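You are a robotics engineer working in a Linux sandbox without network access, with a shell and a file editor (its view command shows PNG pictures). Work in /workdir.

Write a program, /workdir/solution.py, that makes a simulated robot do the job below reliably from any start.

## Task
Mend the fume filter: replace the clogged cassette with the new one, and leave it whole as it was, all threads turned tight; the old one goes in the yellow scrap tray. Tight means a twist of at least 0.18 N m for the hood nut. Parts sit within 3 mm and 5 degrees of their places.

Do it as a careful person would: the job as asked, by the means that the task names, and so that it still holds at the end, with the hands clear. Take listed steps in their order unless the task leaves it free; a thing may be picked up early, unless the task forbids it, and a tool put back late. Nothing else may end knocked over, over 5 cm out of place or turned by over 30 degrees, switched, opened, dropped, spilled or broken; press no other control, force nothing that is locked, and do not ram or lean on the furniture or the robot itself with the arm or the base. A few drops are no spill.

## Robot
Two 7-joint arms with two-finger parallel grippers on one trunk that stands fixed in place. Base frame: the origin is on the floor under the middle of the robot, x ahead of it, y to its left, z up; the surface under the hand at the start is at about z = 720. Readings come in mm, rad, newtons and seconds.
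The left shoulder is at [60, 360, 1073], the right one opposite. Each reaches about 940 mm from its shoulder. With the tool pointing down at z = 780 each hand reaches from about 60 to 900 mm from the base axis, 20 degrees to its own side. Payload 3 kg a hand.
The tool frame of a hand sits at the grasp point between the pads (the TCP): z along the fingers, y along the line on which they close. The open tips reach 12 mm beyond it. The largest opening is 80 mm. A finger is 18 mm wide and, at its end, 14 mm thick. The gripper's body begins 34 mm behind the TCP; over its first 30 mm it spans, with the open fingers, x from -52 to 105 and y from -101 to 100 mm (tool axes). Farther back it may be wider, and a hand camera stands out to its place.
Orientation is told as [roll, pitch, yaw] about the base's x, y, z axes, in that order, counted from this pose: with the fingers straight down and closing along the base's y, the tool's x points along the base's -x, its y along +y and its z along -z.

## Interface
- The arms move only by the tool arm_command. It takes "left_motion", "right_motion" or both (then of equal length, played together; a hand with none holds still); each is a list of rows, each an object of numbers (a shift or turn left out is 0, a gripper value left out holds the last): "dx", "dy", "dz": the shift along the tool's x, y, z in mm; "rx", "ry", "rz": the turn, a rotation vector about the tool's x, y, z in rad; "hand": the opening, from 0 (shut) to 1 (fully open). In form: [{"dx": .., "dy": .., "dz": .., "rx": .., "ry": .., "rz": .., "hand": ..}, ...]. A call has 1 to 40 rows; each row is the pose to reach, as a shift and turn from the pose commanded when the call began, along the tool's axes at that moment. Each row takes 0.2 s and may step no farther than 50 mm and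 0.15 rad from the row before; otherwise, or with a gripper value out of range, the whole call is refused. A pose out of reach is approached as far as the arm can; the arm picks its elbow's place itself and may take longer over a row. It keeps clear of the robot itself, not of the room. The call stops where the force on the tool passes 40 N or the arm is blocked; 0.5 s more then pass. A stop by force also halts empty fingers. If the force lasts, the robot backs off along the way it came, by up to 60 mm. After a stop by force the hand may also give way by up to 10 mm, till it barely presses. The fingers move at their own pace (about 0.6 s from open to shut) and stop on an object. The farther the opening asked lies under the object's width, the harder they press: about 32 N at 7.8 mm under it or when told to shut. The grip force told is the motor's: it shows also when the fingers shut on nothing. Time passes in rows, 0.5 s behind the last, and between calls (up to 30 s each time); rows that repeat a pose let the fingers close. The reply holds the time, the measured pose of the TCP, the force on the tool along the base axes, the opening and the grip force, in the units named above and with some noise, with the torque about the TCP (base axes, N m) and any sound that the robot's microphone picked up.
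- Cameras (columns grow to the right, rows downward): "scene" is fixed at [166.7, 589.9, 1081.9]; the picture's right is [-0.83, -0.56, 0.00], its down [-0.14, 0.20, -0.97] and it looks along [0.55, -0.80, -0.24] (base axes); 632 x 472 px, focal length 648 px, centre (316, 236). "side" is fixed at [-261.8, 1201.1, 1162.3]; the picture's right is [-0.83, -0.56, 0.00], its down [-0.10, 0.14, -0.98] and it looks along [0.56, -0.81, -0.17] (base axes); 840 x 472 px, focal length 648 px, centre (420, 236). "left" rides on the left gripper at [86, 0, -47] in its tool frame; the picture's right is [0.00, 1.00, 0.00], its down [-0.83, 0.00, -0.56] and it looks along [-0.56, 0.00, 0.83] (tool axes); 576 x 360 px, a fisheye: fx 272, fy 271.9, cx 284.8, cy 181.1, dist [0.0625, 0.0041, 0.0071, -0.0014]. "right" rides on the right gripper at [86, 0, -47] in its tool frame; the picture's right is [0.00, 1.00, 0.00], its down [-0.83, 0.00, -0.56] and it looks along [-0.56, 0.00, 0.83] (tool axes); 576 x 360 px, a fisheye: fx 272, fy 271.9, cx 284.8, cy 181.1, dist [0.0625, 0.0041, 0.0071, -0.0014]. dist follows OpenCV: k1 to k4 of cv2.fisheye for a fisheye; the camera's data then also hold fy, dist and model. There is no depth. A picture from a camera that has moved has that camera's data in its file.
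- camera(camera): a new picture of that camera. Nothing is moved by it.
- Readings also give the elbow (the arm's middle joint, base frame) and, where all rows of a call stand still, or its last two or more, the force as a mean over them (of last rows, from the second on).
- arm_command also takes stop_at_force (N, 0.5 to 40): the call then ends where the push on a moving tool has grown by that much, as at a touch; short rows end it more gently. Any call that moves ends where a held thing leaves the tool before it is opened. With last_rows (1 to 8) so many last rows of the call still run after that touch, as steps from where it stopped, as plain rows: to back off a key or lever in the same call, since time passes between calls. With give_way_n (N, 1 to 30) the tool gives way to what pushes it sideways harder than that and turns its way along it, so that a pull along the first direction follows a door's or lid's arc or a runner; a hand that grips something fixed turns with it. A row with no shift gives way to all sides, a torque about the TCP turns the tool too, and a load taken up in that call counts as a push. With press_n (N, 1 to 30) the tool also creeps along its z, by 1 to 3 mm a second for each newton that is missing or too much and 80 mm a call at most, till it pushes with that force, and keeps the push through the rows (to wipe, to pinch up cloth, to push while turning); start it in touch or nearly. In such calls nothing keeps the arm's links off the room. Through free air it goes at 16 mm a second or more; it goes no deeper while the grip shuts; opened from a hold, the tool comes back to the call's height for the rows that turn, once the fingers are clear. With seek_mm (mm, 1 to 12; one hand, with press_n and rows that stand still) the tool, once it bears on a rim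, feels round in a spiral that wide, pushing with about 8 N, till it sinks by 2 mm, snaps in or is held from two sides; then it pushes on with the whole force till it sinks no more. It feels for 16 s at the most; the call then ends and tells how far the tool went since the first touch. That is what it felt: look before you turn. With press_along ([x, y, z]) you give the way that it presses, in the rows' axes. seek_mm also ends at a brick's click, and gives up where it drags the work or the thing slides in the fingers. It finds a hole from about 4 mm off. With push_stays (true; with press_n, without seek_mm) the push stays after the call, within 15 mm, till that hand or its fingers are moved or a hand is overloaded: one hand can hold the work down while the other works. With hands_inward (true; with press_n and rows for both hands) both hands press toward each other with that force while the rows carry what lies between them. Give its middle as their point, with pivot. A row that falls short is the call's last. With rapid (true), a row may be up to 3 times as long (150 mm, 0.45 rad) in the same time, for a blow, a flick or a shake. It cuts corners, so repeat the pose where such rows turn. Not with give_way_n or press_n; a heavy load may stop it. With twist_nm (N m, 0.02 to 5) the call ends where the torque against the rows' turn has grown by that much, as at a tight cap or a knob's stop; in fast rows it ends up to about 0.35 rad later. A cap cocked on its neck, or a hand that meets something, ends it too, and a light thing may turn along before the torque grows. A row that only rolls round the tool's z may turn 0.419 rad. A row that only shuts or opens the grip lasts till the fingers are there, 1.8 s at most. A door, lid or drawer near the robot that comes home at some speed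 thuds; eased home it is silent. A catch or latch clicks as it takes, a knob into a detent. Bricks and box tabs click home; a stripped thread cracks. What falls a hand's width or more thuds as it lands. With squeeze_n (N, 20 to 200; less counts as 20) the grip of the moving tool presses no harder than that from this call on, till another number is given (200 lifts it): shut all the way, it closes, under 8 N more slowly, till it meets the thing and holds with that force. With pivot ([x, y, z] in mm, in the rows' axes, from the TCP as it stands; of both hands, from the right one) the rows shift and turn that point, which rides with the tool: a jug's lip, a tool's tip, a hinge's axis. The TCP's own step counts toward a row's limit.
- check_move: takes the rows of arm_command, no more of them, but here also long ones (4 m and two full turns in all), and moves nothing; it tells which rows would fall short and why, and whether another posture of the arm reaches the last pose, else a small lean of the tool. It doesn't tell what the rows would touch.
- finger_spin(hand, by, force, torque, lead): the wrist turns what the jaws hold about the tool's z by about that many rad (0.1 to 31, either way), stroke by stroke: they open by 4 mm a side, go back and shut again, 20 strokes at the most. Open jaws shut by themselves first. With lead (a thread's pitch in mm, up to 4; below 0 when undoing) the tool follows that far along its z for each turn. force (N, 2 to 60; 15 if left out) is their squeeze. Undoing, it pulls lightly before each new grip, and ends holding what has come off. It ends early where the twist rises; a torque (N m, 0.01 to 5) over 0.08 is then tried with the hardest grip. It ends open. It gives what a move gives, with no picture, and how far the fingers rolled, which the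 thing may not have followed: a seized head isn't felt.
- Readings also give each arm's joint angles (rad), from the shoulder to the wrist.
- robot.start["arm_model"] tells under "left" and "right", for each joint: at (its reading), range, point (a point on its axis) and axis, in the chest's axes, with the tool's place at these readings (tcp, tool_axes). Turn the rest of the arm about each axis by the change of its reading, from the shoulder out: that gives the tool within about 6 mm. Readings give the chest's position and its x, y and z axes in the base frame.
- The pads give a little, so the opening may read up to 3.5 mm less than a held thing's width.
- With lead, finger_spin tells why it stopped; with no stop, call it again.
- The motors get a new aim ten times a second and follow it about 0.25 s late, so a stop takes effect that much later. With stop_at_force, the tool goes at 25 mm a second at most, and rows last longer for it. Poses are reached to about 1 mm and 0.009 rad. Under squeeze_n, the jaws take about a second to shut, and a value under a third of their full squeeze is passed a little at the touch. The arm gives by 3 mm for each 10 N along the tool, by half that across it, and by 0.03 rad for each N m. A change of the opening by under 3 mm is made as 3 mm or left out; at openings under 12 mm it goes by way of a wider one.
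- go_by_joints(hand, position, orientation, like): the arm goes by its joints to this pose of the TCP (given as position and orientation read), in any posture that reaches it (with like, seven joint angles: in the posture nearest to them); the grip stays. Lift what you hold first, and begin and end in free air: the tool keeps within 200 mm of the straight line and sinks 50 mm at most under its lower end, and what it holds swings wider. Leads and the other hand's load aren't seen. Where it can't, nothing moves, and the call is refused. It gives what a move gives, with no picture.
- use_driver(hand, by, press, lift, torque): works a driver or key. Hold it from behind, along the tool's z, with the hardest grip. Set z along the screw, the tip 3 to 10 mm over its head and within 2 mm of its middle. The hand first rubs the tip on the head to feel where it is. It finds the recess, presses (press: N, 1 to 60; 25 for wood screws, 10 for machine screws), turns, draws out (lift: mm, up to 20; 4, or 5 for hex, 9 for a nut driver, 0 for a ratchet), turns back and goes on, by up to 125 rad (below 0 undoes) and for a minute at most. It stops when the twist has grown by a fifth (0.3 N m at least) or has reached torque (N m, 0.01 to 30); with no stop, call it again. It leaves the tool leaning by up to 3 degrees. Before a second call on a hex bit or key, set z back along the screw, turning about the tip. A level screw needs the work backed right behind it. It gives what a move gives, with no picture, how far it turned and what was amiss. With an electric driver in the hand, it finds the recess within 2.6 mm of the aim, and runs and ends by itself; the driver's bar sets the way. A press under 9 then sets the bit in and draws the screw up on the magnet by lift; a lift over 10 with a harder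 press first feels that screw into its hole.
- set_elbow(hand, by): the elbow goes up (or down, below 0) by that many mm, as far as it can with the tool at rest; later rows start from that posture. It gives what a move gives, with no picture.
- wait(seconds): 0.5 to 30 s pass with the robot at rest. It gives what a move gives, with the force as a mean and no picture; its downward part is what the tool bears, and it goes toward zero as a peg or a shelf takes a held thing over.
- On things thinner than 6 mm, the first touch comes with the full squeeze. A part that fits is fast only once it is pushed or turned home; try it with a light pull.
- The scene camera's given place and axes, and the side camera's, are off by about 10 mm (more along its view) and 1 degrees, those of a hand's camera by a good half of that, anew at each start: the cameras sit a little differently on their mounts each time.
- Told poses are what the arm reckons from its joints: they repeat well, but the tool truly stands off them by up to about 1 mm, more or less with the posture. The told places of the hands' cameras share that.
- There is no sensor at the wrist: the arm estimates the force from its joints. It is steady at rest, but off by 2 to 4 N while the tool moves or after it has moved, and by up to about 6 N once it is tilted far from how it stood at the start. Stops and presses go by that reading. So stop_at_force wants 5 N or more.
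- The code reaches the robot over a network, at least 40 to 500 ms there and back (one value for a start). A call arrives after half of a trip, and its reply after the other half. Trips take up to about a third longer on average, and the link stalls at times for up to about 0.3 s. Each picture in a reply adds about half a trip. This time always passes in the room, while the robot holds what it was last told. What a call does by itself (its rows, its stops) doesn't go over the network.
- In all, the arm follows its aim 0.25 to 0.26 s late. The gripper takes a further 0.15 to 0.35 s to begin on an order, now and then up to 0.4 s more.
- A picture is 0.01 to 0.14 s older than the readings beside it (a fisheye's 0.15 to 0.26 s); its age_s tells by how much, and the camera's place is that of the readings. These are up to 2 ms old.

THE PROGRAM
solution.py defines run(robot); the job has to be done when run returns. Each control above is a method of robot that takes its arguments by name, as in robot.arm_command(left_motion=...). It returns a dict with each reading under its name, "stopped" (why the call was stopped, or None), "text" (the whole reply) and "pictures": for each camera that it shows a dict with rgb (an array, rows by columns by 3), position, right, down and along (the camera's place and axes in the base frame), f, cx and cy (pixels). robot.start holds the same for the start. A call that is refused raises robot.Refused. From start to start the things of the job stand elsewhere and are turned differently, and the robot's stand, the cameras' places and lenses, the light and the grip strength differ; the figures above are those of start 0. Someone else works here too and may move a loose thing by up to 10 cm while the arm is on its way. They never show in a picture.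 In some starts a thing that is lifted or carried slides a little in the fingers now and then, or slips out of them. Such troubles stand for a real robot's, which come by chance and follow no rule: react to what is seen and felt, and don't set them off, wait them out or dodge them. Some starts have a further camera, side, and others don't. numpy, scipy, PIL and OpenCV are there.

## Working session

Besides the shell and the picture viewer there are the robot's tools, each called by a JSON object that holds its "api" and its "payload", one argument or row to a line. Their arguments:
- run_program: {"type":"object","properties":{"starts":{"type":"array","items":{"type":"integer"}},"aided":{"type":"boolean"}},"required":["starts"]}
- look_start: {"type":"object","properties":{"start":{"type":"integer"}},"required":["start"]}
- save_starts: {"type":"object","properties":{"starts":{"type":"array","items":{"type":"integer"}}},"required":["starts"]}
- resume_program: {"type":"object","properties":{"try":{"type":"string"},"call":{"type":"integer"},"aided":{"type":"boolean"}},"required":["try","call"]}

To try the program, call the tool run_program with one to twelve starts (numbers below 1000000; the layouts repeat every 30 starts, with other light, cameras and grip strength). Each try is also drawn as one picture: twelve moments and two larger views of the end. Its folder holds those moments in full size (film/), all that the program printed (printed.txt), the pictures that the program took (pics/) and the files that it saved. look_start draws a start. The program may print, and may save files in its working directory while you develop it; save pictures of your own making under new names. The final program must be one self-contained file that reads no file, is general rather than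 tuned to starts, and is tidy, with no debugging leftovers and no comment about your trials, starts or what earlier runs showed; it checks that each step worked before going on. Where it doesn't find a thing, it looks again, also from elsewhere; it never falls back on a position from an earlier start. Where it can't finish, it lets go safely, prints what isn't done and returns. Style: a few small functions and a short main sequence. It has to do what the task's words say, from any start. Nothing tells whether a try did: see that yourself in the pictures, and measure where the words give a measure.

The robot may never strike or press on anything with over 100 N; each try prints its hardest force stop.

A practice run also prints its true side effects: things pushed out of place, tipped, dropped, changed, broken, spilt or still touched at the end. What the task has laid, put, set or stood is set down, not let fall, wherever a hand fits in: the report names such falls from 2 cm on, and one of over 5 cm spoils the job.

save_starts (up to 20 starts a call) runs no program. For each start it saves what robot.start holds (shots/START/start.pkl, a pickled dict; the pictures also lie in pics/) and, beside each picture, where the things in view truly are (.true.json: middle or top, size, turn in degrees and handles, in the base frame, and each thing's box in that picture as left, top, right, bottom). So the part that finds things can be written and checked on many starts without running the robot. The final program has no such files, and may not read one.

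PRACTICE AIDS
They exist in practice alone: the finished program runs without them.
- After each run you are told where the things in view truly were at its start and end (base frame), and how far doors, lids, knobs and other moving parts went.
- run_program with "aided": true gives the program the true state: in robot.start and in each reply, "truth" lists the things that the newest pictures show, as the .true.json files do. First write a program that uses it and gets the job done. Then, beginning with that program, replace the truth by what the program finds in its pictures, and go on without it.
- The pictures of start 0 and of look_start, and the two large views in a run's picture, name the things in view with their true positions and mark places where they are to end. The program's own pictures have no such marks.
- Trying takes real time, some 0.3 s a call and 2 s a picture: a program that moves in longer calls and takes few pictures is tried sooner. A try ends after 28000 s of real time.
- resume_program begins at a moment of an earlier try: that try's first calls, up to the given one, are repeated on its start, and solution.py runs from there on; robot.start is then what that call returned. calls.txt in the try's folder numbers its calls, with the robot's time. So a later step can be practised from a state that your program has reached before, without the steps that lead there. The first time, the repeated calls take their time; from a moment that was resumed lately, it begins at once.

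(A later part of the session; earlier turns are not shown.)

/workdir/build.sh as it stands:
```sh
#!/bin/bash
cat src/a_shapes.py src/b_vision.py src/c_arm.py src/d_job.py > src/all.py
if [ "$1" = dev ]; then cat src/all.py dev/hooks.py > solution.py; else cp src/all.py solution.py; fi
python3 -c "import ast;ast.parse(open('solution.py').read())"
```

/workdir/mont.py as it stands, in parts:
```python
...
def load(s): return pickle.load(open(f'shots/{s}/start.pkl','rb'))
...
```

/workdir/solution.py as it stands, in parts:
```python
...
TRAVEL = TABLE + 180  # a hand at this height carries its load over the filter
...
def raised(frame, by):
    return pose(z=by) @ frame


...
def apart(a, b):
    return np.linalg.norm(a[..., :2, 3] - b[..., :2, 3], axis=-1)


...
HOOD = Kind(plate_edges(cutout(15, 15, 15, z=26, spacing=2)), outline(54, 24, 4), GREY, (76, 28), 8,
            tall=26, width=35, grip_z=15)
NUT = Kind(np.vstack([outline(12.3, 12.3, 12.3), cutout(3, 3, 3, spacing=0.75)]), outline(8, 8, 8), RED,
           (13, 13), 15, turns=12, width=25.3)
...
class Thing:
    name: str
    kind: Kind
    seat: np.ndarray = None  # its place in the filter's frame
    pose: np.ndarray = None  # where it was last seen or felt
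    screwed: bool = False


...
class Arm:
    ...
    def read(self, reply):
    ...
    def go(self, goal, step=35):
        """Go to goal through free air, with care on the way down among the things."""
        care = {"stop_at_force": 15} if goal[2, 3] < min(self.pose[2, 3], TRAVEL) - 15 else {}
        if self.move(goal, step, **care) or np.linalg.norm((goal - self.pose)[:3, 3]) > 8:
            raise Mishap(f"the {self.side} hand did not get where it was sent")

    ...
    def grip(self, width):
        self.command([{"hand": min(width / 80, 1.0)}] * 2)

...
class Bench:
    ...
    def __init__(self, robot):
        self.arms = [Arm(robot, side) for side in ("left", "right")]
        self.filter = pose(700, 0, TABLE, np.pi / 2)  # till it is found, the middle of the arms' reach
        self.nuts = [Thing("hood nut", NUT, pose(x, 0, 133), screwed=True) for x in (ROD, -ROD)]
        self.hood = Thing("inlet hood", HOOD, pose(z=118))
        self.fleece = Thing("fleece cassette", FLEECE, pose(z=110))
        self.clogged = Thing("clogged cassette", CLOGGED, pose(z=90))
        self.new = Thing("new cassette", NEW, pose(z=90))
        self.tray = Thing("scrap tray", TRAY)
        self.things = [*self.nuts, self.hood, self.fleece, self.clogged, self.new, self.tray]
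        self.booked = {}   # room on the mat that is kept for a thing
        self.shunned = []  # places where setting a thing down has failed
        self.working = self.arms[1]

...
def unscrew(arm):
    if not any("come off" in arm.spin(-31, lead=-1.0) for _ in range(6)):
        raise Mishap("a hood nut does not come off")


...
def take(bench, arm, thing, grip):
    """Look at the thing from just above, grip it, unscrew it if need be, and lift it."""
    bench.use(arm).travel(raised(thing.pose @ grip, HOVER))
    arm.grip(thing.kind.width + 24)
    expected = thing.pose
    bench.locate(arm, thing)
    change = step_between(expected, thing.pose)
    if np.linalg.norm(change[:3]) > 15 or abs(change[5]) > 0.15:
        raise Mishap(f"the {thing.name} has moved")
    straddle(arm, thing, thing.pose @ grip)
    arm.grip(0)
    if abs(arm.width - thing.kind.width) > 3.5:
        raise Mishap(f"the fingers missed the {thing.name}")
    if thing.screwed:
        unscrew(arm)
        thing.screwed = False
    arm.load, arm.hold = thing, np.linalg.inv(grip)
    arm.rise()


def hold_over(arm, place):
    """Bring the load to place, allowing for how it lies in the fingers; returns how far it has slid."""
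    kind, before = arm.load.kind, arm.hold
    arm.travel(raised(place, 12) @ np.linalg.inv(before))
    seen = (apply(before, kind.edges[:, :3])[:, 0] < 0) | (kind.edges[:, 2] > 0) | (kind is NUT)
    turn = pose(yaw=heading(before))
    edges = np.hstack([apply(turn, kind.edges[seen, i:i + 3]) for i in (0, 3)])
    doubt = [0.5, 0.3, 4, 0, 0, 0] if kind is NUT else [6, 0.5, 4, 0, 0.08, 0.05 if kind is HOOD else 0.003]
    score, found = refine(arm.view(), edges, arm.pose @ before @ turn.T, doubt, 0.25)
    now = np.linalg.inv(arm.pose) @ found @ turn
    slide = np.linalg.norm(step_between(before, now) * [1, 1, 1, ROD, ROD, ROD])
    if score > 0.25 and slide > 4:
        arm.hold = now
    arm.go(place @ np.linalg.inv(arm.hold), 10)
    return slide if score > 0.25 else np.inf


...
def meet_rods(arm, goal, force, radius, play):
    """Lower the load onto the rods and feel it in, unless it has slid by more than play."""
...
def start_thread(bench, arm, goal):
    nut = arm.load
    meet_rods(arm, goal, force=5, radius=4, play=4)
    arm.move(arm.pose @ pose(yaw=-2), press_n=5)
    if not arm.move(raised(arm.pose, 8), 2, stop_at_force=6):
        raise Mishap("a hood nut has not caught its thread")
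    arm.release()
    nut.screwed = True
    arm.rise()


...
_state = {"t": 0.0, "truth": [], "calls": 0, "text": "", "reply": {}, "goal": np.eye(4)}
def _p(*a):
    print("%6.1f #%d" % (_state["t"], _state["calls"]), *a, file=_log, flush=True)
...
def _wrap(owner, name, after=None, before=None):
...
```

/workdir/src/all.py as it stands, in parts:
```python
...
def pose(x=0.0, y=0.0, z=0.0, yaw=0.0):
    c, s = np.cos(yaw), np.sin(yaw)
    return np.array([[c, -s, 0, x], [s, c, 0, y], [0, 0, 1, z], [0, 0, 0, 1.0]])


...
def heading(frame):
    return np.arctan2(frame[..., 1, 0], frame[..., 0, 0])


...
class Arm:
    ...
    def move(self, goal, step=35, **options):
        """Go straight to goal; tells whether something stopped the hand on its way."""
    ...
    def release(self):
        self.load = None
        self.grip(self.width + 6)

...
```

View /workdir/v/a.png

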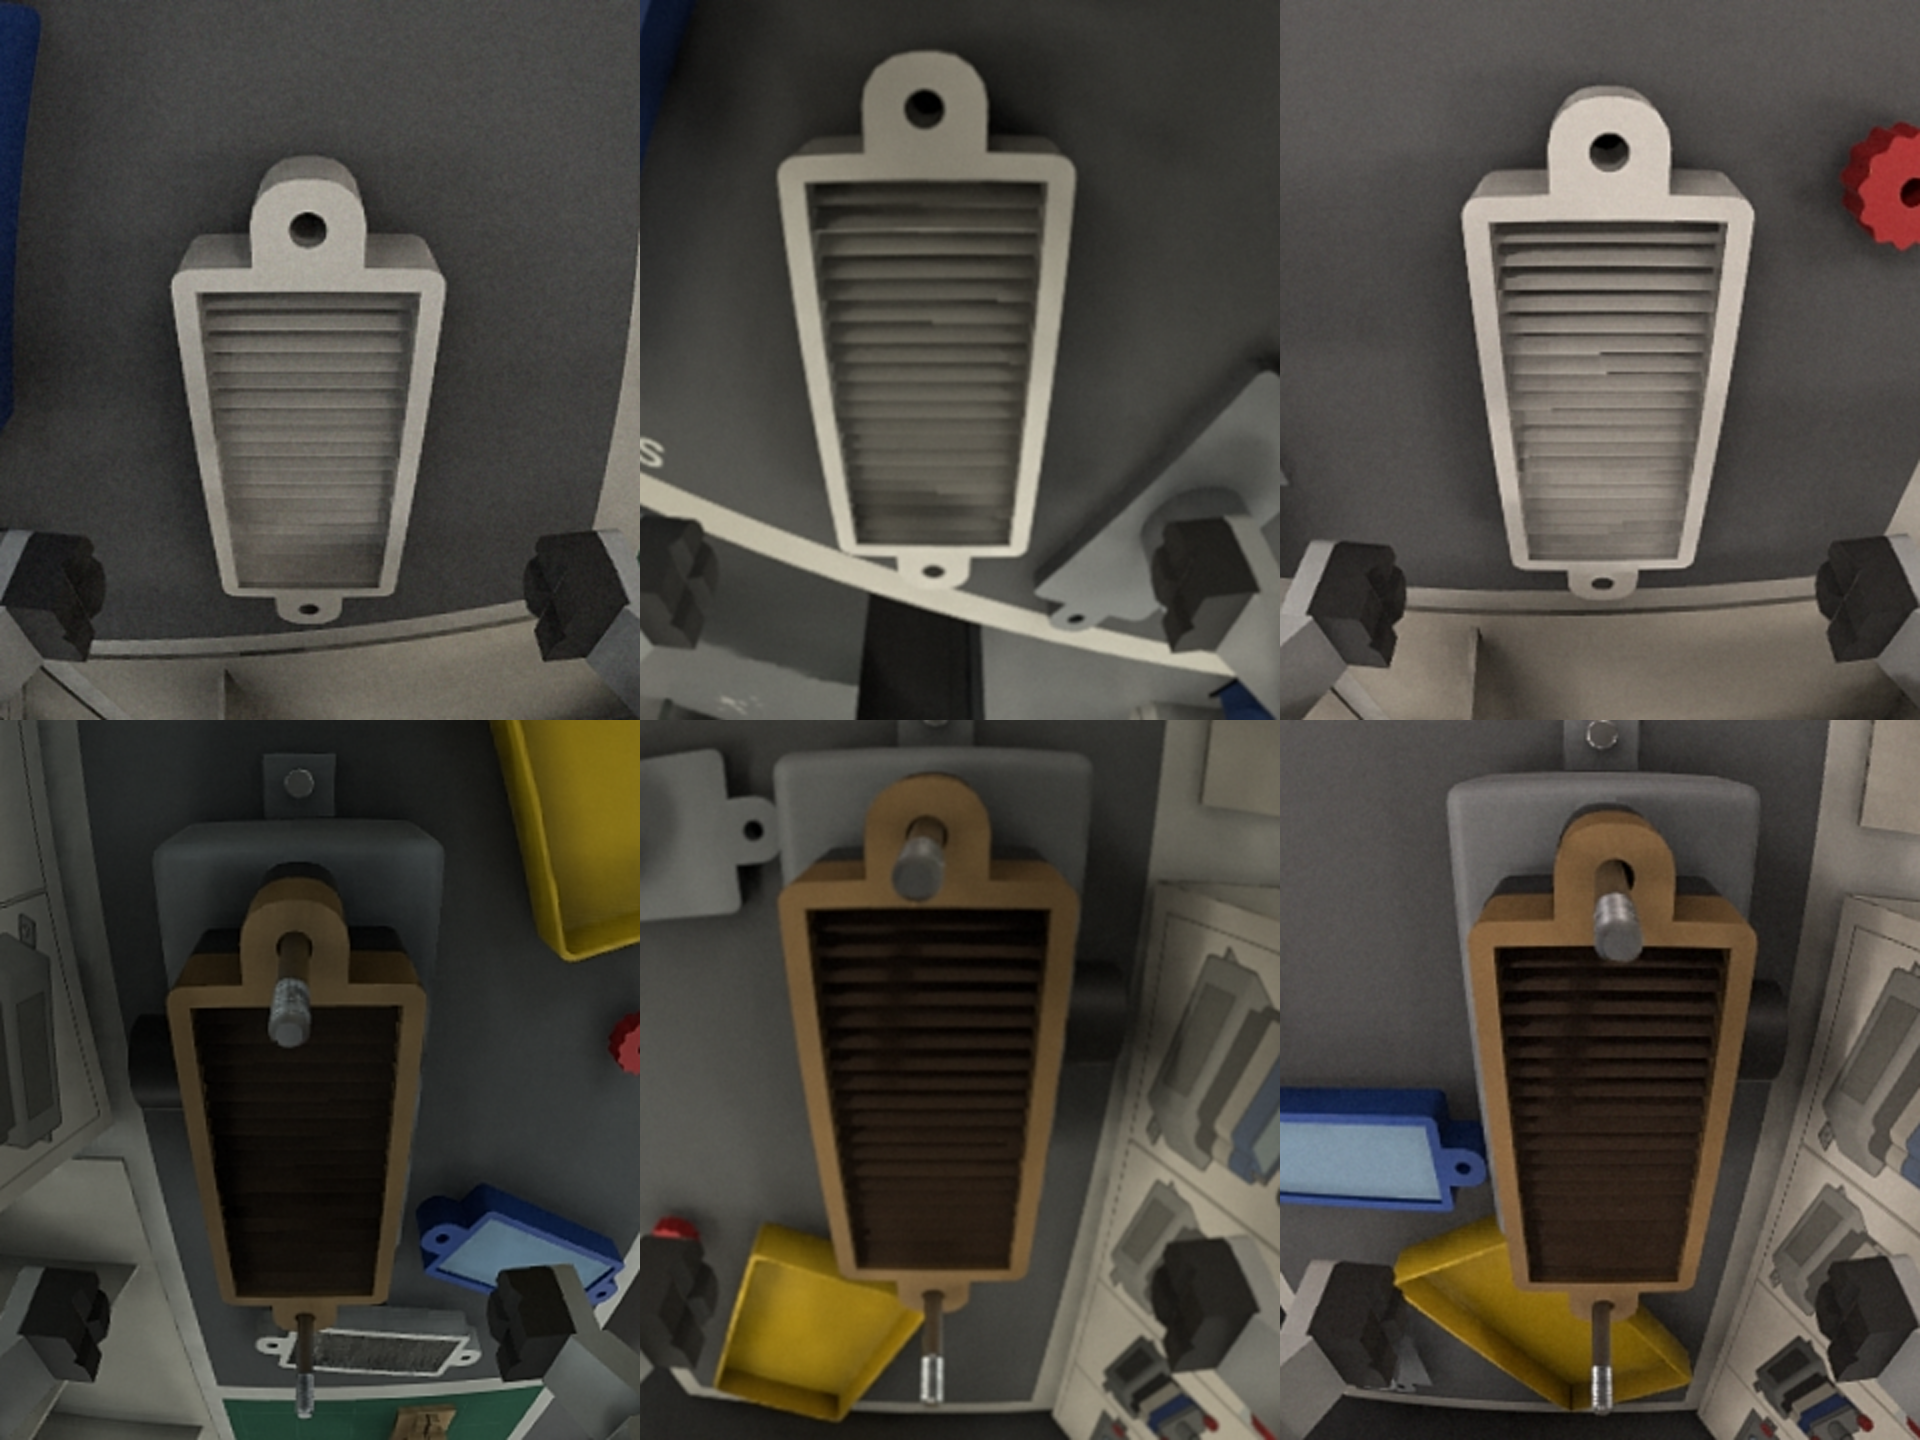

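```bash
cd /workdir; python3 - <<'E'
def sub(path, old, new):
    s=open(path).read(); assert s.count(old)==1,(path,old,s.count(old)); open(path,'w').write(s.replace(old,new))
A,B,C,D=('src/%s.py'%n for n in ('a_shapes','b_vision','c_arm','d_job'))
sub(A,"    screwed: bool = False\n","")
sub(D,", screwed=True)",")")
sub(D,'''    if thing.screwed:
        unscrew(arm)
        thing.screwed = False
''','''    if thing.kind is NUT and apart(thing.pose, bench.filter @ thing.seat) < 8:
        unscrew(arm)
''')
sub(D,"    nut.screwed = True\n","")
sub(D,'''    nut = arm.load
    meet_rods(arm, goal, force=5''','''    meet_rods(arm, goal, force=5''')
sub(D,'''    if score > 0.25 and slide > 4:
        arm.hold = now
    arm.go(place @ np.linalg.inv(arm.hold), 10)
    return slide if score > 0.25 else np.inf
''','''    sure = score > (0.25 if kind is HOOD else 0.4)
    if sure and slide > 4:
        arm.hold = now
    arm.go(place @ np.linalg.inv(arm.hold), 10)
    return slide if sure else np.inf
''')
E
cat > dev/drop.py <<'E'

# ---- drop each load once per step
_rng = np.random.default_rng(int(__import__("time").time()))
_dropped = set()
_wrap(None, "persist", before=lambda b, s, t: _state.__setitem__("step", (s.__name__, id(t))))
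_rise = Arm.rise
def _rise_drop(arm, z=TRAVEL):
    if arm.load and _state["step"] not in _dropped:
        _dropped.add(_state["step"])
        h = _rng.uniform(20, 55)
        arm.go(raised(arm.pose, h), 10)
        _p("DROP", arm.load.name, "from +%.0f" % h)
        arm.robot.arm_command(**{arm.side + "_motion": [{"hand": (arm.width + 6) / 80}] * 2})
        arm.grip(0)
    _rise(arm, z)
Arm.rise = _rise_drop
E
./build.sh dev; cat dev/drop.py >> solution.py
```

```text
(no output)
```

{"api": "run_program", "payload": {
  "starts": [44,58,52],
  "aided": true
}}

```text
start 44: the program ran to its end; ended at 2149 s after 507 calls; force stops 0; side effects: none; picture: runs/018_start44/film.png
truly, at the start (base frame, mm): carbon cassette middle [675.0, 170.0, 780.0], turned -90.0 degrees; new cassette middle [658.0, 455.0, 730.0], turned 101.0 degrees; fleece cassette middle [675.0, 170.0, 820.0], turned -90.0 degrees; inlet hood middle [675.0, 170.0, 847.0], turned -90.0 degrees; hood nut middle [675.0, 236.0, 845.0], turned -90.0 degrees; hood nut middle [675.0, 104.0, 845.0], turned -90.0 degrees; clogged cassette middle [675.0, 170.0, 800.0], turned -90.0 degrees; yellow scrap tray top [629.0, -68.0, 724.0], turned -65.0 degrees; yellow scrap tray middle [629.0, -68.0, 732.0], turned -65.0 degrees; leaflet middle [844.0, 0.0, 853.0], turned -91.0 degrees; vacuum former sheet frame middle [605.0, -530.0, 1023.0], slid to 190.0 (shut 0.0, open 190.0)
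truly, at the end (base frame, mm): carbon cassette middle [675.0, 170.0, 780.0], turned -90.0 degrees; new cassette middle [674.0, 170.0, 800.0], turned 90.0 degrees; fleece cassette middle [675.0, 169.0, 820.0], turned -90.0 degrees; inlet hood middle [675.0, 169.0, 847.0], turned -90.0 degrees; hood nut middle [675.0, 236.0, 845.0], turned -148.0 degrees; hood nut middle [675.0, 104.0, 845.0], turned 95.0 degrees; clogged cassette middle [632.0, -69.0, 734.0], turned -65.0 degrees; yellow scrap tray top [630.0, -68.0, 724.0], turned -65.0 degrees; vacuum former sheet frame middle [605.0, -530.0, 1023.0], slid to 190.0 (shut 0.0, open 190.0)
truly, parts that move: vacuum former sheet frame slides from 0 (shut) to 190 (open) mm: 190 at the start, 190 to 190 on the way, 190 at the end
Trying again: the hood nut slipped out of the fingers.
Trying again: the hood nut slipped out of the fingers.
Trying again: the hood nut slipped out of the fingers.
Trying again: the inlet hood slipped out of the fingers.
Trying again: the fleece cassette slipped out of the fingers.
Trying again: the clogged cassette slipped out of the fingers.
Trying again: the new cassette slipped out of the fingers.
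Trying again: the fleece cassette slipped out of the fingers.
Trying again: the fleece cassette slipped out of the fingers.
Trying again: the inlet hood slipped out of the fingers.
Trying again: the hood nut slipped out of the fingers.
Trying again: the hood nut slipped out of the fingers.

start 58: the program ran to its end; ended at 2185 s after 481 calls; force stops 0; side effects: none; picture: runs/018_start58/film.png
truly, at the start (base frame, mm): carbon cassette middle [775.0, 20.0, 780.0], turned -90.0 degrees; new cassette middle [703.0, 246.0, 730.0], turned -130.0 degrees; fleece cassette middle [775.0, 20.0, 820.0], turned -90.0 degrees; inlet hood middle [775.0, 20.0, 847.0], turned -90.0 degrees; hood nut middle [775.0, 86.0, 845.0], turned -90.0 degrees; hood nut middle [775.0, -46.0, 845.0], turned -90.0 degrees; clogged cassette middle [775.0, 20.0, 800.0], turned -90.0 degrees; yellow scrap tray top [706.0, -182.0, 724.0], turned -108.0 degrees; whale rib middle [674.0, 408.0, 750.0], turned -90.0 degrees; whale rib middle [675.0, 444.0, 770.0], turned -90.0 degrees; yellow scrap tray middle [706.0, -182.0, 732.0], turned -108.0 degrees; whale rib middle [675.0, 480.0, 757.0], turned -90.0 degrees; leaflet middle [961.0, 300.0, 853.0], turned 90.0 degrees; rib comb middle [675.0, 480.0, 729.0], turned -90.0 degrees; whale rib middle [675.0, 516.0, 743.0], turned -90.0 degrees; whale rib middle [675.0, 552.0, 766.0], turned -90.0 degrees
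truly, at the end (base frame, mm): carbon cassette middle [775.0, 20.0, 780.0], turned -90.0 degrees; new cassette middle [775.0, 20.0, 800.0], turned -90.0 degrees; fleece cassette middle [775.0, 20.0, 820.0], turned -90.0 degrees; inlet hood middle [775.0, 19.0, 847.0], turned -90.0 degrees; hood nut middle [775.0, 86.0, 845.0], turned 125.0 degrees; hood nut middle [775.0, -46.0, 845.0], turned 40.0 degrees; clogged cassette middle [708.0, -183.0, 734.0], turned -108.0 degrees; yellow scrap tray top [707.0, -182.0, 724.0], turned -108.0 degrees
Trying again: the hood nut slipped out of the fingers.
Trying again: the hood nut slipped out of the fingers.
Trying again: the inlet hood slipped out of the fingers.
Trying again: the fleece cassette slipped out of the fingers.
Trying again: the clogged cassette slipped out of the fingers.
Trying again: the new cassette slipped out of the fingers.
Trying again: the fleece cassette slipped out of the fingers.
Trying again: the inlet hood slipped out of the fingers.
Trying again: the hood nut slipped out of the fingers.
Trying again: the hood nut slipped out of the fingers.

start 52: the program ran to its end; ended at 1278 s after 206 calls; force stops 0; side effects: none; picture: runs/018_start52/film.png
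truly, at the start (base frame, mm): carbon cassette middle [725.0, 120.0, 780.0], turned -90.0 degrees; new cassette middle [616.0, 304.0, 730.0], turned 115.0 degrees; fleece cassette middle [725.0, 120.0, 820.0], turned -90.0 degrees; inlet hood middle [725.0, 120.0, 847.0], turned -90.0 degrees; hood nut middle [725.0, 186.0, 845.0], turned -90.0 degrees; hood nut middle [725.0, 54.0, 845.0], turned -90.0 degrees; clogged cassette middle [725.0, 120.0, 800.0], turned -90.0 degrees; yellow scrap tray top [675.0, -95.0, 724.0], turned -91.0 degrees; yellow scrap tray middle [675.0, -95.0, 732.0], turned -91.0 degrees; whale rib middle [624.0, 508.0, 750.0], turned -90.0 degrees; whale rib middle [625.0, 544.0, 770.0], turned -90.0 degrees; leaflet middle [895.0, -40.0, 853.0], turned -92.0 degrees; whale rib middle [625.0, 580.0, 757.0], turned -90.0 degrees; vacuum former sheet frame middle [655.0, -580.0, 1023.0], slid to 190.0 (shut 0.0, open 190.0); rib comb middle [625.0, 580.0, 729.0], turned -90.0 degrees; whale rib middle [625.0, 616.0, 743.0], turned -90.0 degrees
truly, at the end (base frame, mm): carbon cassette middle [725.0, 120.0, 780.0], turned -90.0 degrees; new cassette middle [615.0, 304.0, 730.0], turned 115.0 degrees; fleece cassette middle [725.0, 120.0, 820.0], turned -90.0 degrees; inlet hood middle [813.0, 124.0, 753.0], turned -92.0 degrees; hood nut middle [622.0, 140.0, 727.0], turned 151.0 degrees; hood nut middle [660.0, 389.0, 727.0], turned -92.0 degrees; clogged cassette middle [725.0, 120.0, 800.0], turned -90.0 degrees; yellow scrap tray top [675.0, -95.0, 724.0], turned -91.0 degrees; vacuum former sheet frame middle [655.0, -580.0, 1023.0], slid to 190.0 (shut 0.0, open 190.0)
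truly, parts that move: vacuum former sheet frame slides from 0 (shut) to 190 (open) mm: 190 at the start, 190 to 190 on the way, 190 at the end
Trying again: the hood nut slipped out of the fingers.
Trying again: the hood nut slipped out of the fingers.
Trying again: the inlet hood slipped out of the fingers.
Trying again: the left hand did not get where it was sent.
Trying again: the inlet hood has moved.
Trying again: the inlet hood has moved.
Trying again: the inlet hood has moved.
Trying again: the inlet hood has moved.
Trying again: the inlet hood has moved.
Trying again: something is in the way at the inlet hood.
Stopped: no try with the inlet hood worked. Not done: park the inlet hood, park the fleece cassette, scrap the clogged cassette, refit the new cassette, refit the fleece cassette, refit the inlet hood, refit the hood nut, refit the hood nut, tighten the hood nut, tighten the hood nut, tighten the hood nut.
```

```bash
cd /workdir; cut -c1-190 runs/018_start52/log.txt | sed -n '/park inlet hood/,$p' | head -60; for s in 44 58; do echo "### $s"; cut -c1-170 runs/018_start$s/log.txt | sed -n '/===== tighten/,$p' | grep -E "spin|seated"; grep -E "DROP|SOUND" runs/018_start$s/log.txt | cut -c1-140; done
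```

```text
1125.8 #126 ===== park inlet hood
1125.8 #126 carry left grip [0.0 0.0 15.0][0.0 0.0 180.0] goal [571.1 19.8 728.0][0.0 0.0 90.1] ease 10.0 set_down
1134.6 #131    search z 728 span 130 -> 0.26
1134.6 #131    search z 854 span 130 -> 0.31
1134.6 #131   locate inlet hood [726.1 120.6 838.0][0.0 0.0 90.1] est-true [1.1 0.6 0.0] dyaw 0.1 tilt 0
1141.1 #134   lower False off [0.5 -0.0 -0.4] F[-1.5 -1.3 0.2] M[0.06 -0.14 0.15] w 58.6 
1144.4 #136 DROP inlet hood from +47
1147.8 #138 !! Mishap the inlet hood slipped out of the fingers in take
1147.8 #138 --- recover inlet hood
1150.8 #141    search z 728 span 130 -> 0.31
1150.8 #141    search z 838 span 130 -> 0.27
1150.8 #141    search z 854 span 130 -> 0.27
1150.8 #141   locate inlet hood [821.4 65.6 728.0][0.0 0.0 78.8] est-true [17.4 -57.4 -27.0] dyaw -10.2 tilt 53
1150.8 #141 carry left grip [0.0 0.0 15.0][0.0 0.0 180.0] goal [571.1 19.8 728.0][0.0 0.0 90.1] ease -35.0 set_down
1158.5 #143 !! Mishap the left hand did not get where it was sent in go
1158.5 #143 --- recover inlet hood
1162.6 #147    search z 728 span 130 -> 0.29
1162.6 #147    search z 838 span 130 -> 0.30
1162.6 #147    search z 854 span 130 -> 0.29
1169.2 #150    search z 728 span 450 -> 0.41
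1169.2 #150    search z 838 span 450 -> 0.34
1169.2 #150    search z 854 span 450 -> 0.31
1169.2 #150   locate inlet hood [617.1 313.5 728.0][0.0 0.0 115.4] est-true [-195.9 189.5 -16.0] dyaw 27.4 tilt 54
1169.2 #150 carry left grip [0.0 0.0 15.0][0.0 0.0 180.0] goal [571.1 19.8 728.0][0.0 0.0 90.1] ease 10.0 set_down
1187.5 #155    search z 728 span 130 -> 0.53
1187.5 #155   locate inlet hood [626.8 287.3 728.0][0.0 0.0 113.8] est-true [-186.2 163.3 -16.0] dyaw 25.8 tilt 54
1187.5 #155 !! Mishap the inlet hood has moved in take
1187.5 #155 --- recover inlet hood
1193.1 #159    search z 728 span 130 -> 0.37
1193.1 #159   locate inlet hood [629.6 296.9 728.0][0.0 0.0 106.7] est-true [-183.4 172.9 -16.0] dyaw 18.7 tilt 54
1193.1 #159 carry left grip [0.0 0.0 15.0][0.0 0.0 180.0] goal [571.1 19.8 728.0][0.0 0.0 90.1] ease 10.0 set_down
1203.3 #164    search z 728 span 130 -> 0.55
1203.3 #164   locate inlet hood [618.9 286.6 728.0][0.0 0.0 116.7] est-true [-194.1 162.6 -16.0] dyaw 28.7 tilt 54
1203.3 #164 !! Mishap the inlet hood has moved in take
1203.3 #164 --- recover inlet hood
1209.0 #168    search z 728 span 130 -> 0.37
1209.0 #168   locate inlet hood [634.5 299.7 728.0][0.0 0.0 100.2] est-true [-178.5 175.7 -16.0] dyaw 12.2 tilt 54
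1209.0 #168 carry left grip [0.0 0.0 15.0][0.0 0.0 180.0] goal [571.1 19.8 728.0][0.0 0.0 90.1] ease 10.0 set_down
1217.9 #172    search z 728 span 130 -> 0.50
1217.9 #172   locate inlet hood [617.1 286.0 728.0][0.0 0.0 116.5] est-true [-195.9 162.0 -16.0] dyaw 28.5 tilt 54
1217.9 #172 !! Mishap the inlet hood has moved in take
1217.9 #172 --- recover inlet hood
1223.8 #176    search z 728 span 130 -> 0.34
1223.8 #176   locate inlet hood [636.8 301.4 728.0][0.0 0.0 97.0] est-true [-176.2 177.4 -16.0] dyaw 9.0 tilt 54
1223.8 #176 carry left grip [0.0 0.0 15.0][0.0 0.0 180.0] goal [571.1 19.8 728.0][0.0 0.0 90.1] ease 10.0 set_down
1232.6 #180    search z 728 span 130 -> 0.50
1232.6 #180   locate inlet hood [629.0 290.8 728.0][0.0 0.0 105.7] est-true [-184.0 166.8 -16.0] dyaw 17.7 tilt 54
1232.6 #180 !! Mishap the inlet hood has moved in take
1232.6 #180 --- recover inlet hood
1238.3 #184    search z 728 span 130 -> 0.36
1238.3 #184   locate inlet hood [635.4 299.8 728.0][0.0 0.0 99.5] est-true [-177.6 175.8 -16.0] dyaw 11.5 tilt 54
1238.3 #184 carry left grip [0.0 0.0 15.0][0.0 0.0 180.0] goal [571.1 19.8 728.0][0.0 0.0 90.1] ease 10.0 set_down
1247.1 #188    search z 728 span 130 -> 0.52
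1247.1 #188   locate inlet hood [621.7 288.1 728.0][0.0 0.0 113.3] est-true [-191.3 164.1 -16.0] dyaw 25.3 tilt 54
1247.1 #188 !! Mishap the inlet hood has moved in take
1247.1 #188 --- recover inlet hood
1252.8 #192    search z 728 span 130 -> 0.36
1252.8 #192   locate inlet hood [634.5 299.3 728.0][0.0 0.0 99.8] est-true [-178.5 175.3 -16.0] dyaw 11.8 tilt 54
1252.8 #192 carry left grip [0.0 0.0 15.0][0.0 0.0 180.0] goal [571.1 19.8 728.0][0.0 0.0 90.1] ease 10.0 set_down
1261.7 #196    search z 728 span 130 -> 0.50
### 44
1817.2 #462   spin 31 rolled 18.675 7  [675.0 235.9 853.2][0.4 0.6 129.2] [(149, 848), (5, 851)] 
1895.8 #465   spin 31 rolled 16.93 8 the twist at the wrist rose to the torqu [675.2 235.3 852.5][-0.3 0.2 -100.4] [(-130, 845), (5, 851)] 
1914.3 #470   spin 0.6 rolled 0.017 2 the twist at the wrist rose to the torqu [675.1 237.0 854.2][0.0 0.2 -88.1] [(-148, 845), (5, 851)] 
1916.9 #473   seated est-true [0.1 0.1 0.5] dyaw 57.7 tilt 0 [(-148, 845), (5, 851)]
1988.3 #478   spin 31 rolled 17.802 7  [675.1 103.0 853.7][-0.8 0.4 119.7] [(-148, 845), (60, 848)] 
2058.8 #480   spin 31 rolled 17.802 7  [675.2 103.3 853.9][0.0 -0.1 119.4] [(-148, 845), (120, 845)] 
2076.0 #482   spin 31 rolled 0.017 2 the twist at the wrist rose to the torqu [675.3 103.7 854.3][0.2 0.0 -131.6] [(-148, 845), (109, 845)] 
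2094.0 #487   spin 0.6 rolled 0.017 2 the twist at the wrist rose to the torqu [675.7 103.8 854.1][-0.2 0.0 -145.5] [(-147, 845), (95, 845)] 
2096.7 #490   seated est-true [-0.5 0.1 0.5] dyaw -5.3 tilt 0 [(-147, 845), (95, 845)]
2121.7 #495   spin 31 rolled 0.908 2 the twist at the wrist rose to the torqu [675.0 235.4 854.3][-0.1 -0.5 -59.8] [(-148, 845), (95, 845)] 
2139.6 #500   spin 0.6 rolled 0.017 2 the twist at the wrist rose to the torqu [675.1 235.3 854.2][-0.1 0.1 -89.3] [(-148, 845), (95, 845)] 
2142.2 #503   seated est-true [0.1 0.1 0.5] dyaw 57.7 tilt 0 [(-148, 845), (95, 845)]
 296.6 #57 DROP hood nut from +26
 872.6 #101 DROP hood nut from +34
1159.9 #121 SOUND ['heard: thud']
1216.9 #153 DROP inlet hood from +42
1272.2 #189 DROP fleece cassette from +25
1343.6 #230 DROP clogged cassette from +30
1427.3 #274 DROP new cassette from +51
1492.9 #311 DROP fleece cassette from +35
1576.9 #360 DROP inlet hood from +44
1633.1 #395 DROP hood nut from +35
1698.0 #431 DROP hood nut from +28
### 58
1835.9 #437   spin 31 rolled 18.5 7  [774.3 85.8 851.3][0.1 -0.5 138.8] [(80, 848), (-42, 851)] 
1915.5 #439   spin 31 rolled 17.383 8 the twist at the wrist rose to the torqu [774.8 85.9 851.7][0.3 -0.9 -121.9] [(148, 845), (-42, 851)] 
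1935.8 #444   spin 0.6 rolled 0.017 2 the twist at the wrist rose to the torqu [774.4 85.9 853.5][-0.1 0.0 -85.9] [(125, 845), (-42, 851)] 
1939.0 #447   seated est-true [-0.5 0.5 0.5] dyaw -34.9 tilt 0 [(125, 845), (-42, 851)]
2020.3 #453   spin 31 rolled 18.151 7  [774.9 -45.6 852.5][0.8 0.5 -81.2] [(125, 845), (0, 848)] 
2100.2 #455   spin 31 rolled 17.314 8 the twist at the wrist rose to the torqu [775.2 -45.5 853.3][-0.1 0.3 -3.1] [(126, 845), (57, 845)] 
2121.6 #460   spin 0.6 rolled 0.0 2 the twist at the wrist rose to the torqu [776.9 -44.2 854.3][0.0 -0.3 36.1] [(126, 845), (40, 845)] 
2124.8 #463   seated est-true [1.5 1.8 0.5] dyaw 50.1 tilt 0 [(126, 845), (40, 845)]
2153.1 #469   spin 31 rolled 0.401 2 the twist at the wrist rose to the torqu [774.7 86.6 853.9][0.0 0.0 -85.8] [(126, 845), (40, 845)] 
2172.0 #474   spin 0.6 rolled 0.017 2 the twist at the wrist rose to the torqu [774.3 87.2 853.9][0.0 0.0 -85.8] [(125, 845), (40, 845)] 
2175.3 #477   seated est-true [-0.5 0.5 0.5] dyaw -34.9 tilt 0 [(125, 845), (40, 845)]
 298.6 #59 DROP hood nut from +50
 844.3 #101 DROP hood nut from +41
1160.4 #141 DROP inlet hood from +47
1227.7 #176 DROP fleece cassette from +36
1310.1 #216 DROP clogged cassette from +39
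1404.1 #259 DROP new cassette from +28
1481.6 #296 DROP fleece cassette from +48
1552.9 #332 DROP inlet hood from +33
1626.5 #368 DROP hood nut from +28
1705.9 #405 DROP hood nut from +36
```

View /workdir/runs/018_start52/film.png

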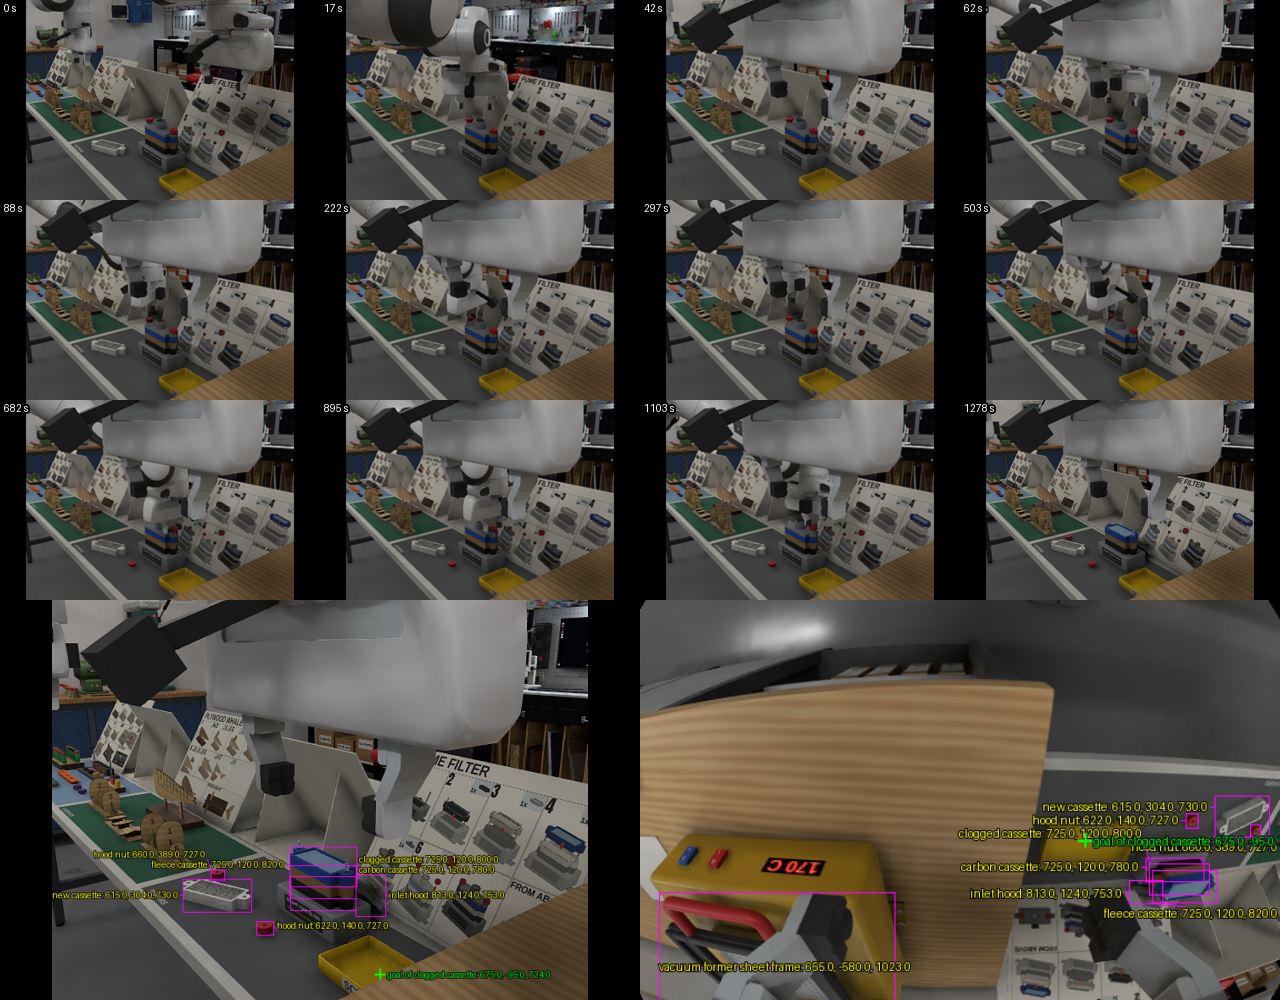

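```bash
cd /workdir; cut -c1-175 runs/018_start44/log.txt | grep -v "search z" | awk '$1+0>290 && $1+0<1200' | grep -vE "lower|refine|carry" | head -60; cut -c1-175 runs/018_start44/log.txt | grep -v "search z" | awk '$1+0>1490 && $1+0<1560' | head -30
```

```text
 295.4 #56   spin -31 rolled -3.142 2 it has come off its thread and is still  [674.8 235.0 864.4][-0.5 0.3 120.7] [(-90, 857), (-90, 845)] 
 296.6 #57 DROP hood nut from +26
 299.2 #59 !! Mishap the hood nut slipped out of the fingers in take
 299.2 #59 --- recover hood nut
 302.4 #63   locate hood nut [675.8 233.9 861.0][0.0 0.0 -89.3] est-true [0.8 -2.1 2.5] dyaw 0.7 tilt 0
 313.0 #68   locate hood nut [674.0 237.3 861.0][0.0 0.0 -89.3] est-true [-1.0 1.3 2.5] dyaw 0.7 tilt 0
 392.2 #73   spin -31 rolled -15.725 7  [674.0 236.9 863.2][0.0 -0.1 122.6] [(-88, 851), (-90, 845)] 
 462.6 #74   spin -31 rolled -12.584 6  [675.3 234.8 865.2][0.1 0.1 121.7] [(-88, 851), (-90, 845)] 
 533.6 #75   spin -31 rolled -12.584 6  [675.1 235.3 866.8][0.3 0.9 121.0] [(-88, 851), (-90, 845)] 
 602.9 #76   spin -31 rolled -12.584 6  [675.3 234.6 868.9][0.0 1.3 120.4] [(-88, 851), (-90, 845)] 
 651.2 #77   spin -31 rolled -4.189 5 it has come off its thread and is still  [674.5 235.7 874.3][-1.1 -0.6 -2.1] [(-48, 857), (-90, 845)] 
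 652.4 #78   taken F[-0.4 0.1 1.0] M[-0.09 0.03 -0.20] w 25.2 est-true [-0.5 -0.3 9.6] dyaw 15.8 tilt 1
 663.4 #83   hold_over slide 10.0 hold [-0.4 -0.4 -10.0][0.0 0.0 -30.0] est-true [0.3 -0.1 0.3] dyaw 16.0 tilt 1
 670.1 #88   locate hood nut [660.8 320.0 735.0][0.0 0.0 -120.5] est-true [-0.2 0.0 0.5] dyaw 15.5 tilt 0
 670.1 #88 ===== park hood nut
 677.5 #93   locate hood nut [674.6 103.8 853.0][0.0 0.0 89.7] est-true [-0.4 -0.2 0.5] dyaw -0.3 tilt 0
 749.7 #98   spin -31 rolled -15.359 6  [674.9 103.3 855.1][0.5 -0.3 99.9] [(-136, 727), (70, 848)] 
 825.7 #99   spin -31 rolled -15.708 6  [675.1 103.0 858.1][0.1 0.2 99.8] [(-136, 727), (-110, 850)] 
 871.2 #100   spin -31 rolled -9.425 4 it has come off its thread and is still  [675.1 103.5 864.6][-0.2 0.5 99.9] [(-136, 727), (70, 857)] 
 872.6 #101 DROP hood nut from +34
 875.3 #103 !! Mishap the hood nut slipped out of the fingers in take
 875.3 #103 --- recover hood nut
 877.8 #106   locate hood nut [674.7 101.9 861.0][0.0 0.0 -110.1] est-true [-0.3 -2.1 2.5] dyaw -0.1 tilt 0
 888.0 #111   locate hood nut [674.5 105.7 861.0][0.0 0.0 -110.1] est-true [-0.5 1.7 2.5] dyaw -0.1 tilt 0
 968.2 #116   spin -31 rolled -15.725 7  [674.5 105.1 862.6][0.2 0.2 102.3] [(-136, 727), (72, 851)] 
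1039.1 #117   spin -31 rolled -12.584 6  [674.8 104.5 864.1][0.2 0.2 101.4] [(-136, 727), (72, 851)] 
1108.9 #118   spin -31 rolled -12.584 6  [674.8 103.6 866.2][0.0 0.2 100.8] [(-136, 727), (72, 851)] 
1156.8 #119   spin -31 rolled -4.189 5 it has come off its thread and is still  [673.9 104.0 872.2][-0.1 -0.2 -21.2] [(-136, 727), (114, 857)] 
1158.0 #120   taken F[-0.1 2.3 0.7] M[-0.40 0.13 -0.18] w 25.2 est-true [-1.0 -0.6 7.4] dyaw 14.9 tilt 0
1159.9 #121 STOP stopped in row 6 (left hand): the held thing left the tool; the commanded pose is now the measured one
1159.9 #121 SOUND ['heard: thud']
1159.9 #121 !! Mishap the hood nut slipped out of the fingers in move
1159.9 #121 --- recover hood nut
1162.4 #124   locate hood nut [583.8 181.6 735.0][0.0 0.0 -30.3] est-true [-0.2 0.6 0.5] dyaw -32.3 tilt 0
1171.2 #128   locate hood nut [583.5 180.9 735.0][0.0 0.0 -30.3] est-true [-0.5 -0.1 0.5] dyaw -32.3 tilt 0
1181.8 #133   taken F[-1.2 -1.1 2.1] M[0.11 -0.02 -0.26] w 25.2 est-true [0.4 -1.0 0.2] dyaw -32.1 tilt 0
1192.3 #138   hold_over slide 0.4 hold [0.0 0.0 0.0][0.0 0.0 -30.0] est-true [0.5 -0.9 -0.1] dyaw -31.3 tilt 0
1199.5 #143   locate hood nut [580.1 411.9 735.0][0.0 0.0 -60.3] est-true [0.1 0.9 0.5] dyaw -31.3 tilt 0
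1199.5 #143 ===== park inlet hood
1492.9 #311 DROP fleece cassette from +35
1495.9 #313 !! Mishap the fleece cassette slipped out of the fingers in take
1495.9 #313 --- recover fleece cassette
1500.3 #317   locate fleece cassette [539.6 267.4 740.0][0.0 0.0 116.6] est-true [0.6 0.4 0.0] dyaw -0.4 tilt 0
1500.3 #317 carry left grip [4.0 -0.0 -1.0][0.0 0.0 180.0] goal [674.8 170.1 830.0][0.0 0.0 89.7] ease 10.0 put_on_rods
1508.8 #321   locate fleece cassette [539.1 267.3 740.0][0.0 0.0 116.5] est-true [0.1 0.3 0.0] dyaw -0.5 tilt 0
1514.8 #324   lower False off [0.1 -0.3 -0.1] F[-0.6 0.7 1.7] M[-0.08 -0.08 -0.30] w 79.9 
1519.2 #326 STOP stopped in row 10 (left hand): the held thing left the tool; the commanded pose is now the measured one
1519.2 #326 !! Mishap the fleece cassette slipped out of the fingers in move
1519.2 #326 --- recover fleece cassette
1523.4 #330   locate fleece cassette [543.4 266.3 740.0][0.0 0.0 115.0] est-true [0.4 0.3 0.0] dyaw 0.0 tilt 0
1523.4 #330 carry left grip [4.0 -0.0 -1.0][0.0 0.0 180.0] goal [674.8 170.1 830.0][0.0 0.0 89.7] ease 10.0 put_on_rods
1531.9 #334   locate fleece cassette [542.8 265.8 740.0][0.0 0.0 114.9] est-true [-0.2 -0.2 0.0] dyaw -0.1 tilt 0
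1537.7 #337   lower False off [0.6 0.8 0.0] F[1.0 0.9 3.8] M[-0.09 0.20 -0.23] w 79.9 
1543.5 #339   taken F[-0.2 0.6 0.6] M[0.01 -0.06 -0.23] w 55.1 est-true [-0.3 0.4 0.1] dyaw -0.1 tilt 0
1547.9 #343    refine 0.61 [0.5 -0.4 -0.7 -0.0 0.4 -0.2]
1549.3 #344   hold_over slide 1.0 hold [4.0 -0.0 1.0][0.0 0.0 -180.0] est-true [0.0 0.7 -0.0] dyaw -0.2 tilt 0
1554.7 #345   lower True off [0.1 -0.3 3.1] F[-0.3 0.3 2.4] M[0.03 -0.01 -0.17] w 55.1 est-true [-0.1 0.8 0.1] dyaw -0.3 tilt 0
1558.8 #349    refine 0.57 [-0.7 0.2 0.7 -0.1 -0.0 -0.2]
1558.8 #349   seated est-true [-0.2 1.1 0.0] dyaw -0.3 tilt 0 [(151, 727), (-136, 727)]
1558.8 #349 ===== refit inlet hood
1558.8 #349 carry left grip [0.0 0.0 15.0][0.0 0.0 180.0] goal [674.8 170.1 838.0][0.0 0.0 89.7] ease 10.0 put_on_rods
```

```bash
cd /workdir; sed -n '55,62p' runs/018_start44/calls.txt; cat src/all.py > solution.py; cat >> solution.py <<'E'

def run(robot):
    arm = Arm(robot, "left")
    def nut(tag):
        r = robot.wait(seconds=0.5); r2 = robot.camera(camera="scene")
        t = [x for x in r2.get("truth", []) if x["name"] == "hood nut"]
        print(tag, np.round(arm.pose[:3, 3], 1), "w", arm.width, arm.stopped[:60], [(x["centre"], x["yaw"]) for x in t if x["centre"][1] > 170], r["left_wrist_force"], r["left_moment"])
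    def drop():
        arm.go(pose(675, 236, 885, heading(arm.pose)), 10); arm.release(); robot.wait(seconds=1); nut("dropped")
    def regrip():
        arm.grip(49); arm.go(pose(675, 236, 859, heading(arm.pose)), 10); arm.grip(0); nut("gripped")
    def pull():
        held = arm.move(raised(arm.pose, 8), 2, stop_at_force=6); nut("pull held=%s" % held); return held
    arm.grip(49); arm.go(pose(675, 236, 885, np.radians(-30))); nut("start")
    regrip()
    for i in range(3):
        if pull():
            for k in range(4):
                arm.move(arm.pose @ pose(yaw=0.5)); nut("turned back 0.5")
                if not pull(): break
        drop(); arm.go(pose(675, 236, 885, np.radians(-30))); regrip()
    r = robot.finger_spin(hand="left", by=-6, force=30, lead=-1.0); arm.read(r); print(r["text"][:600]); nut("spin")
E
```

```text
55 277.4 s finger_spin
56 295.4 s finger_spin
57 296.6 s arm_command
58 297.8 s arm_command
59 299.2 s arm_command
60 300.6 s arm_command
61 301.4 s arm_command
62 302.4 s wait
```

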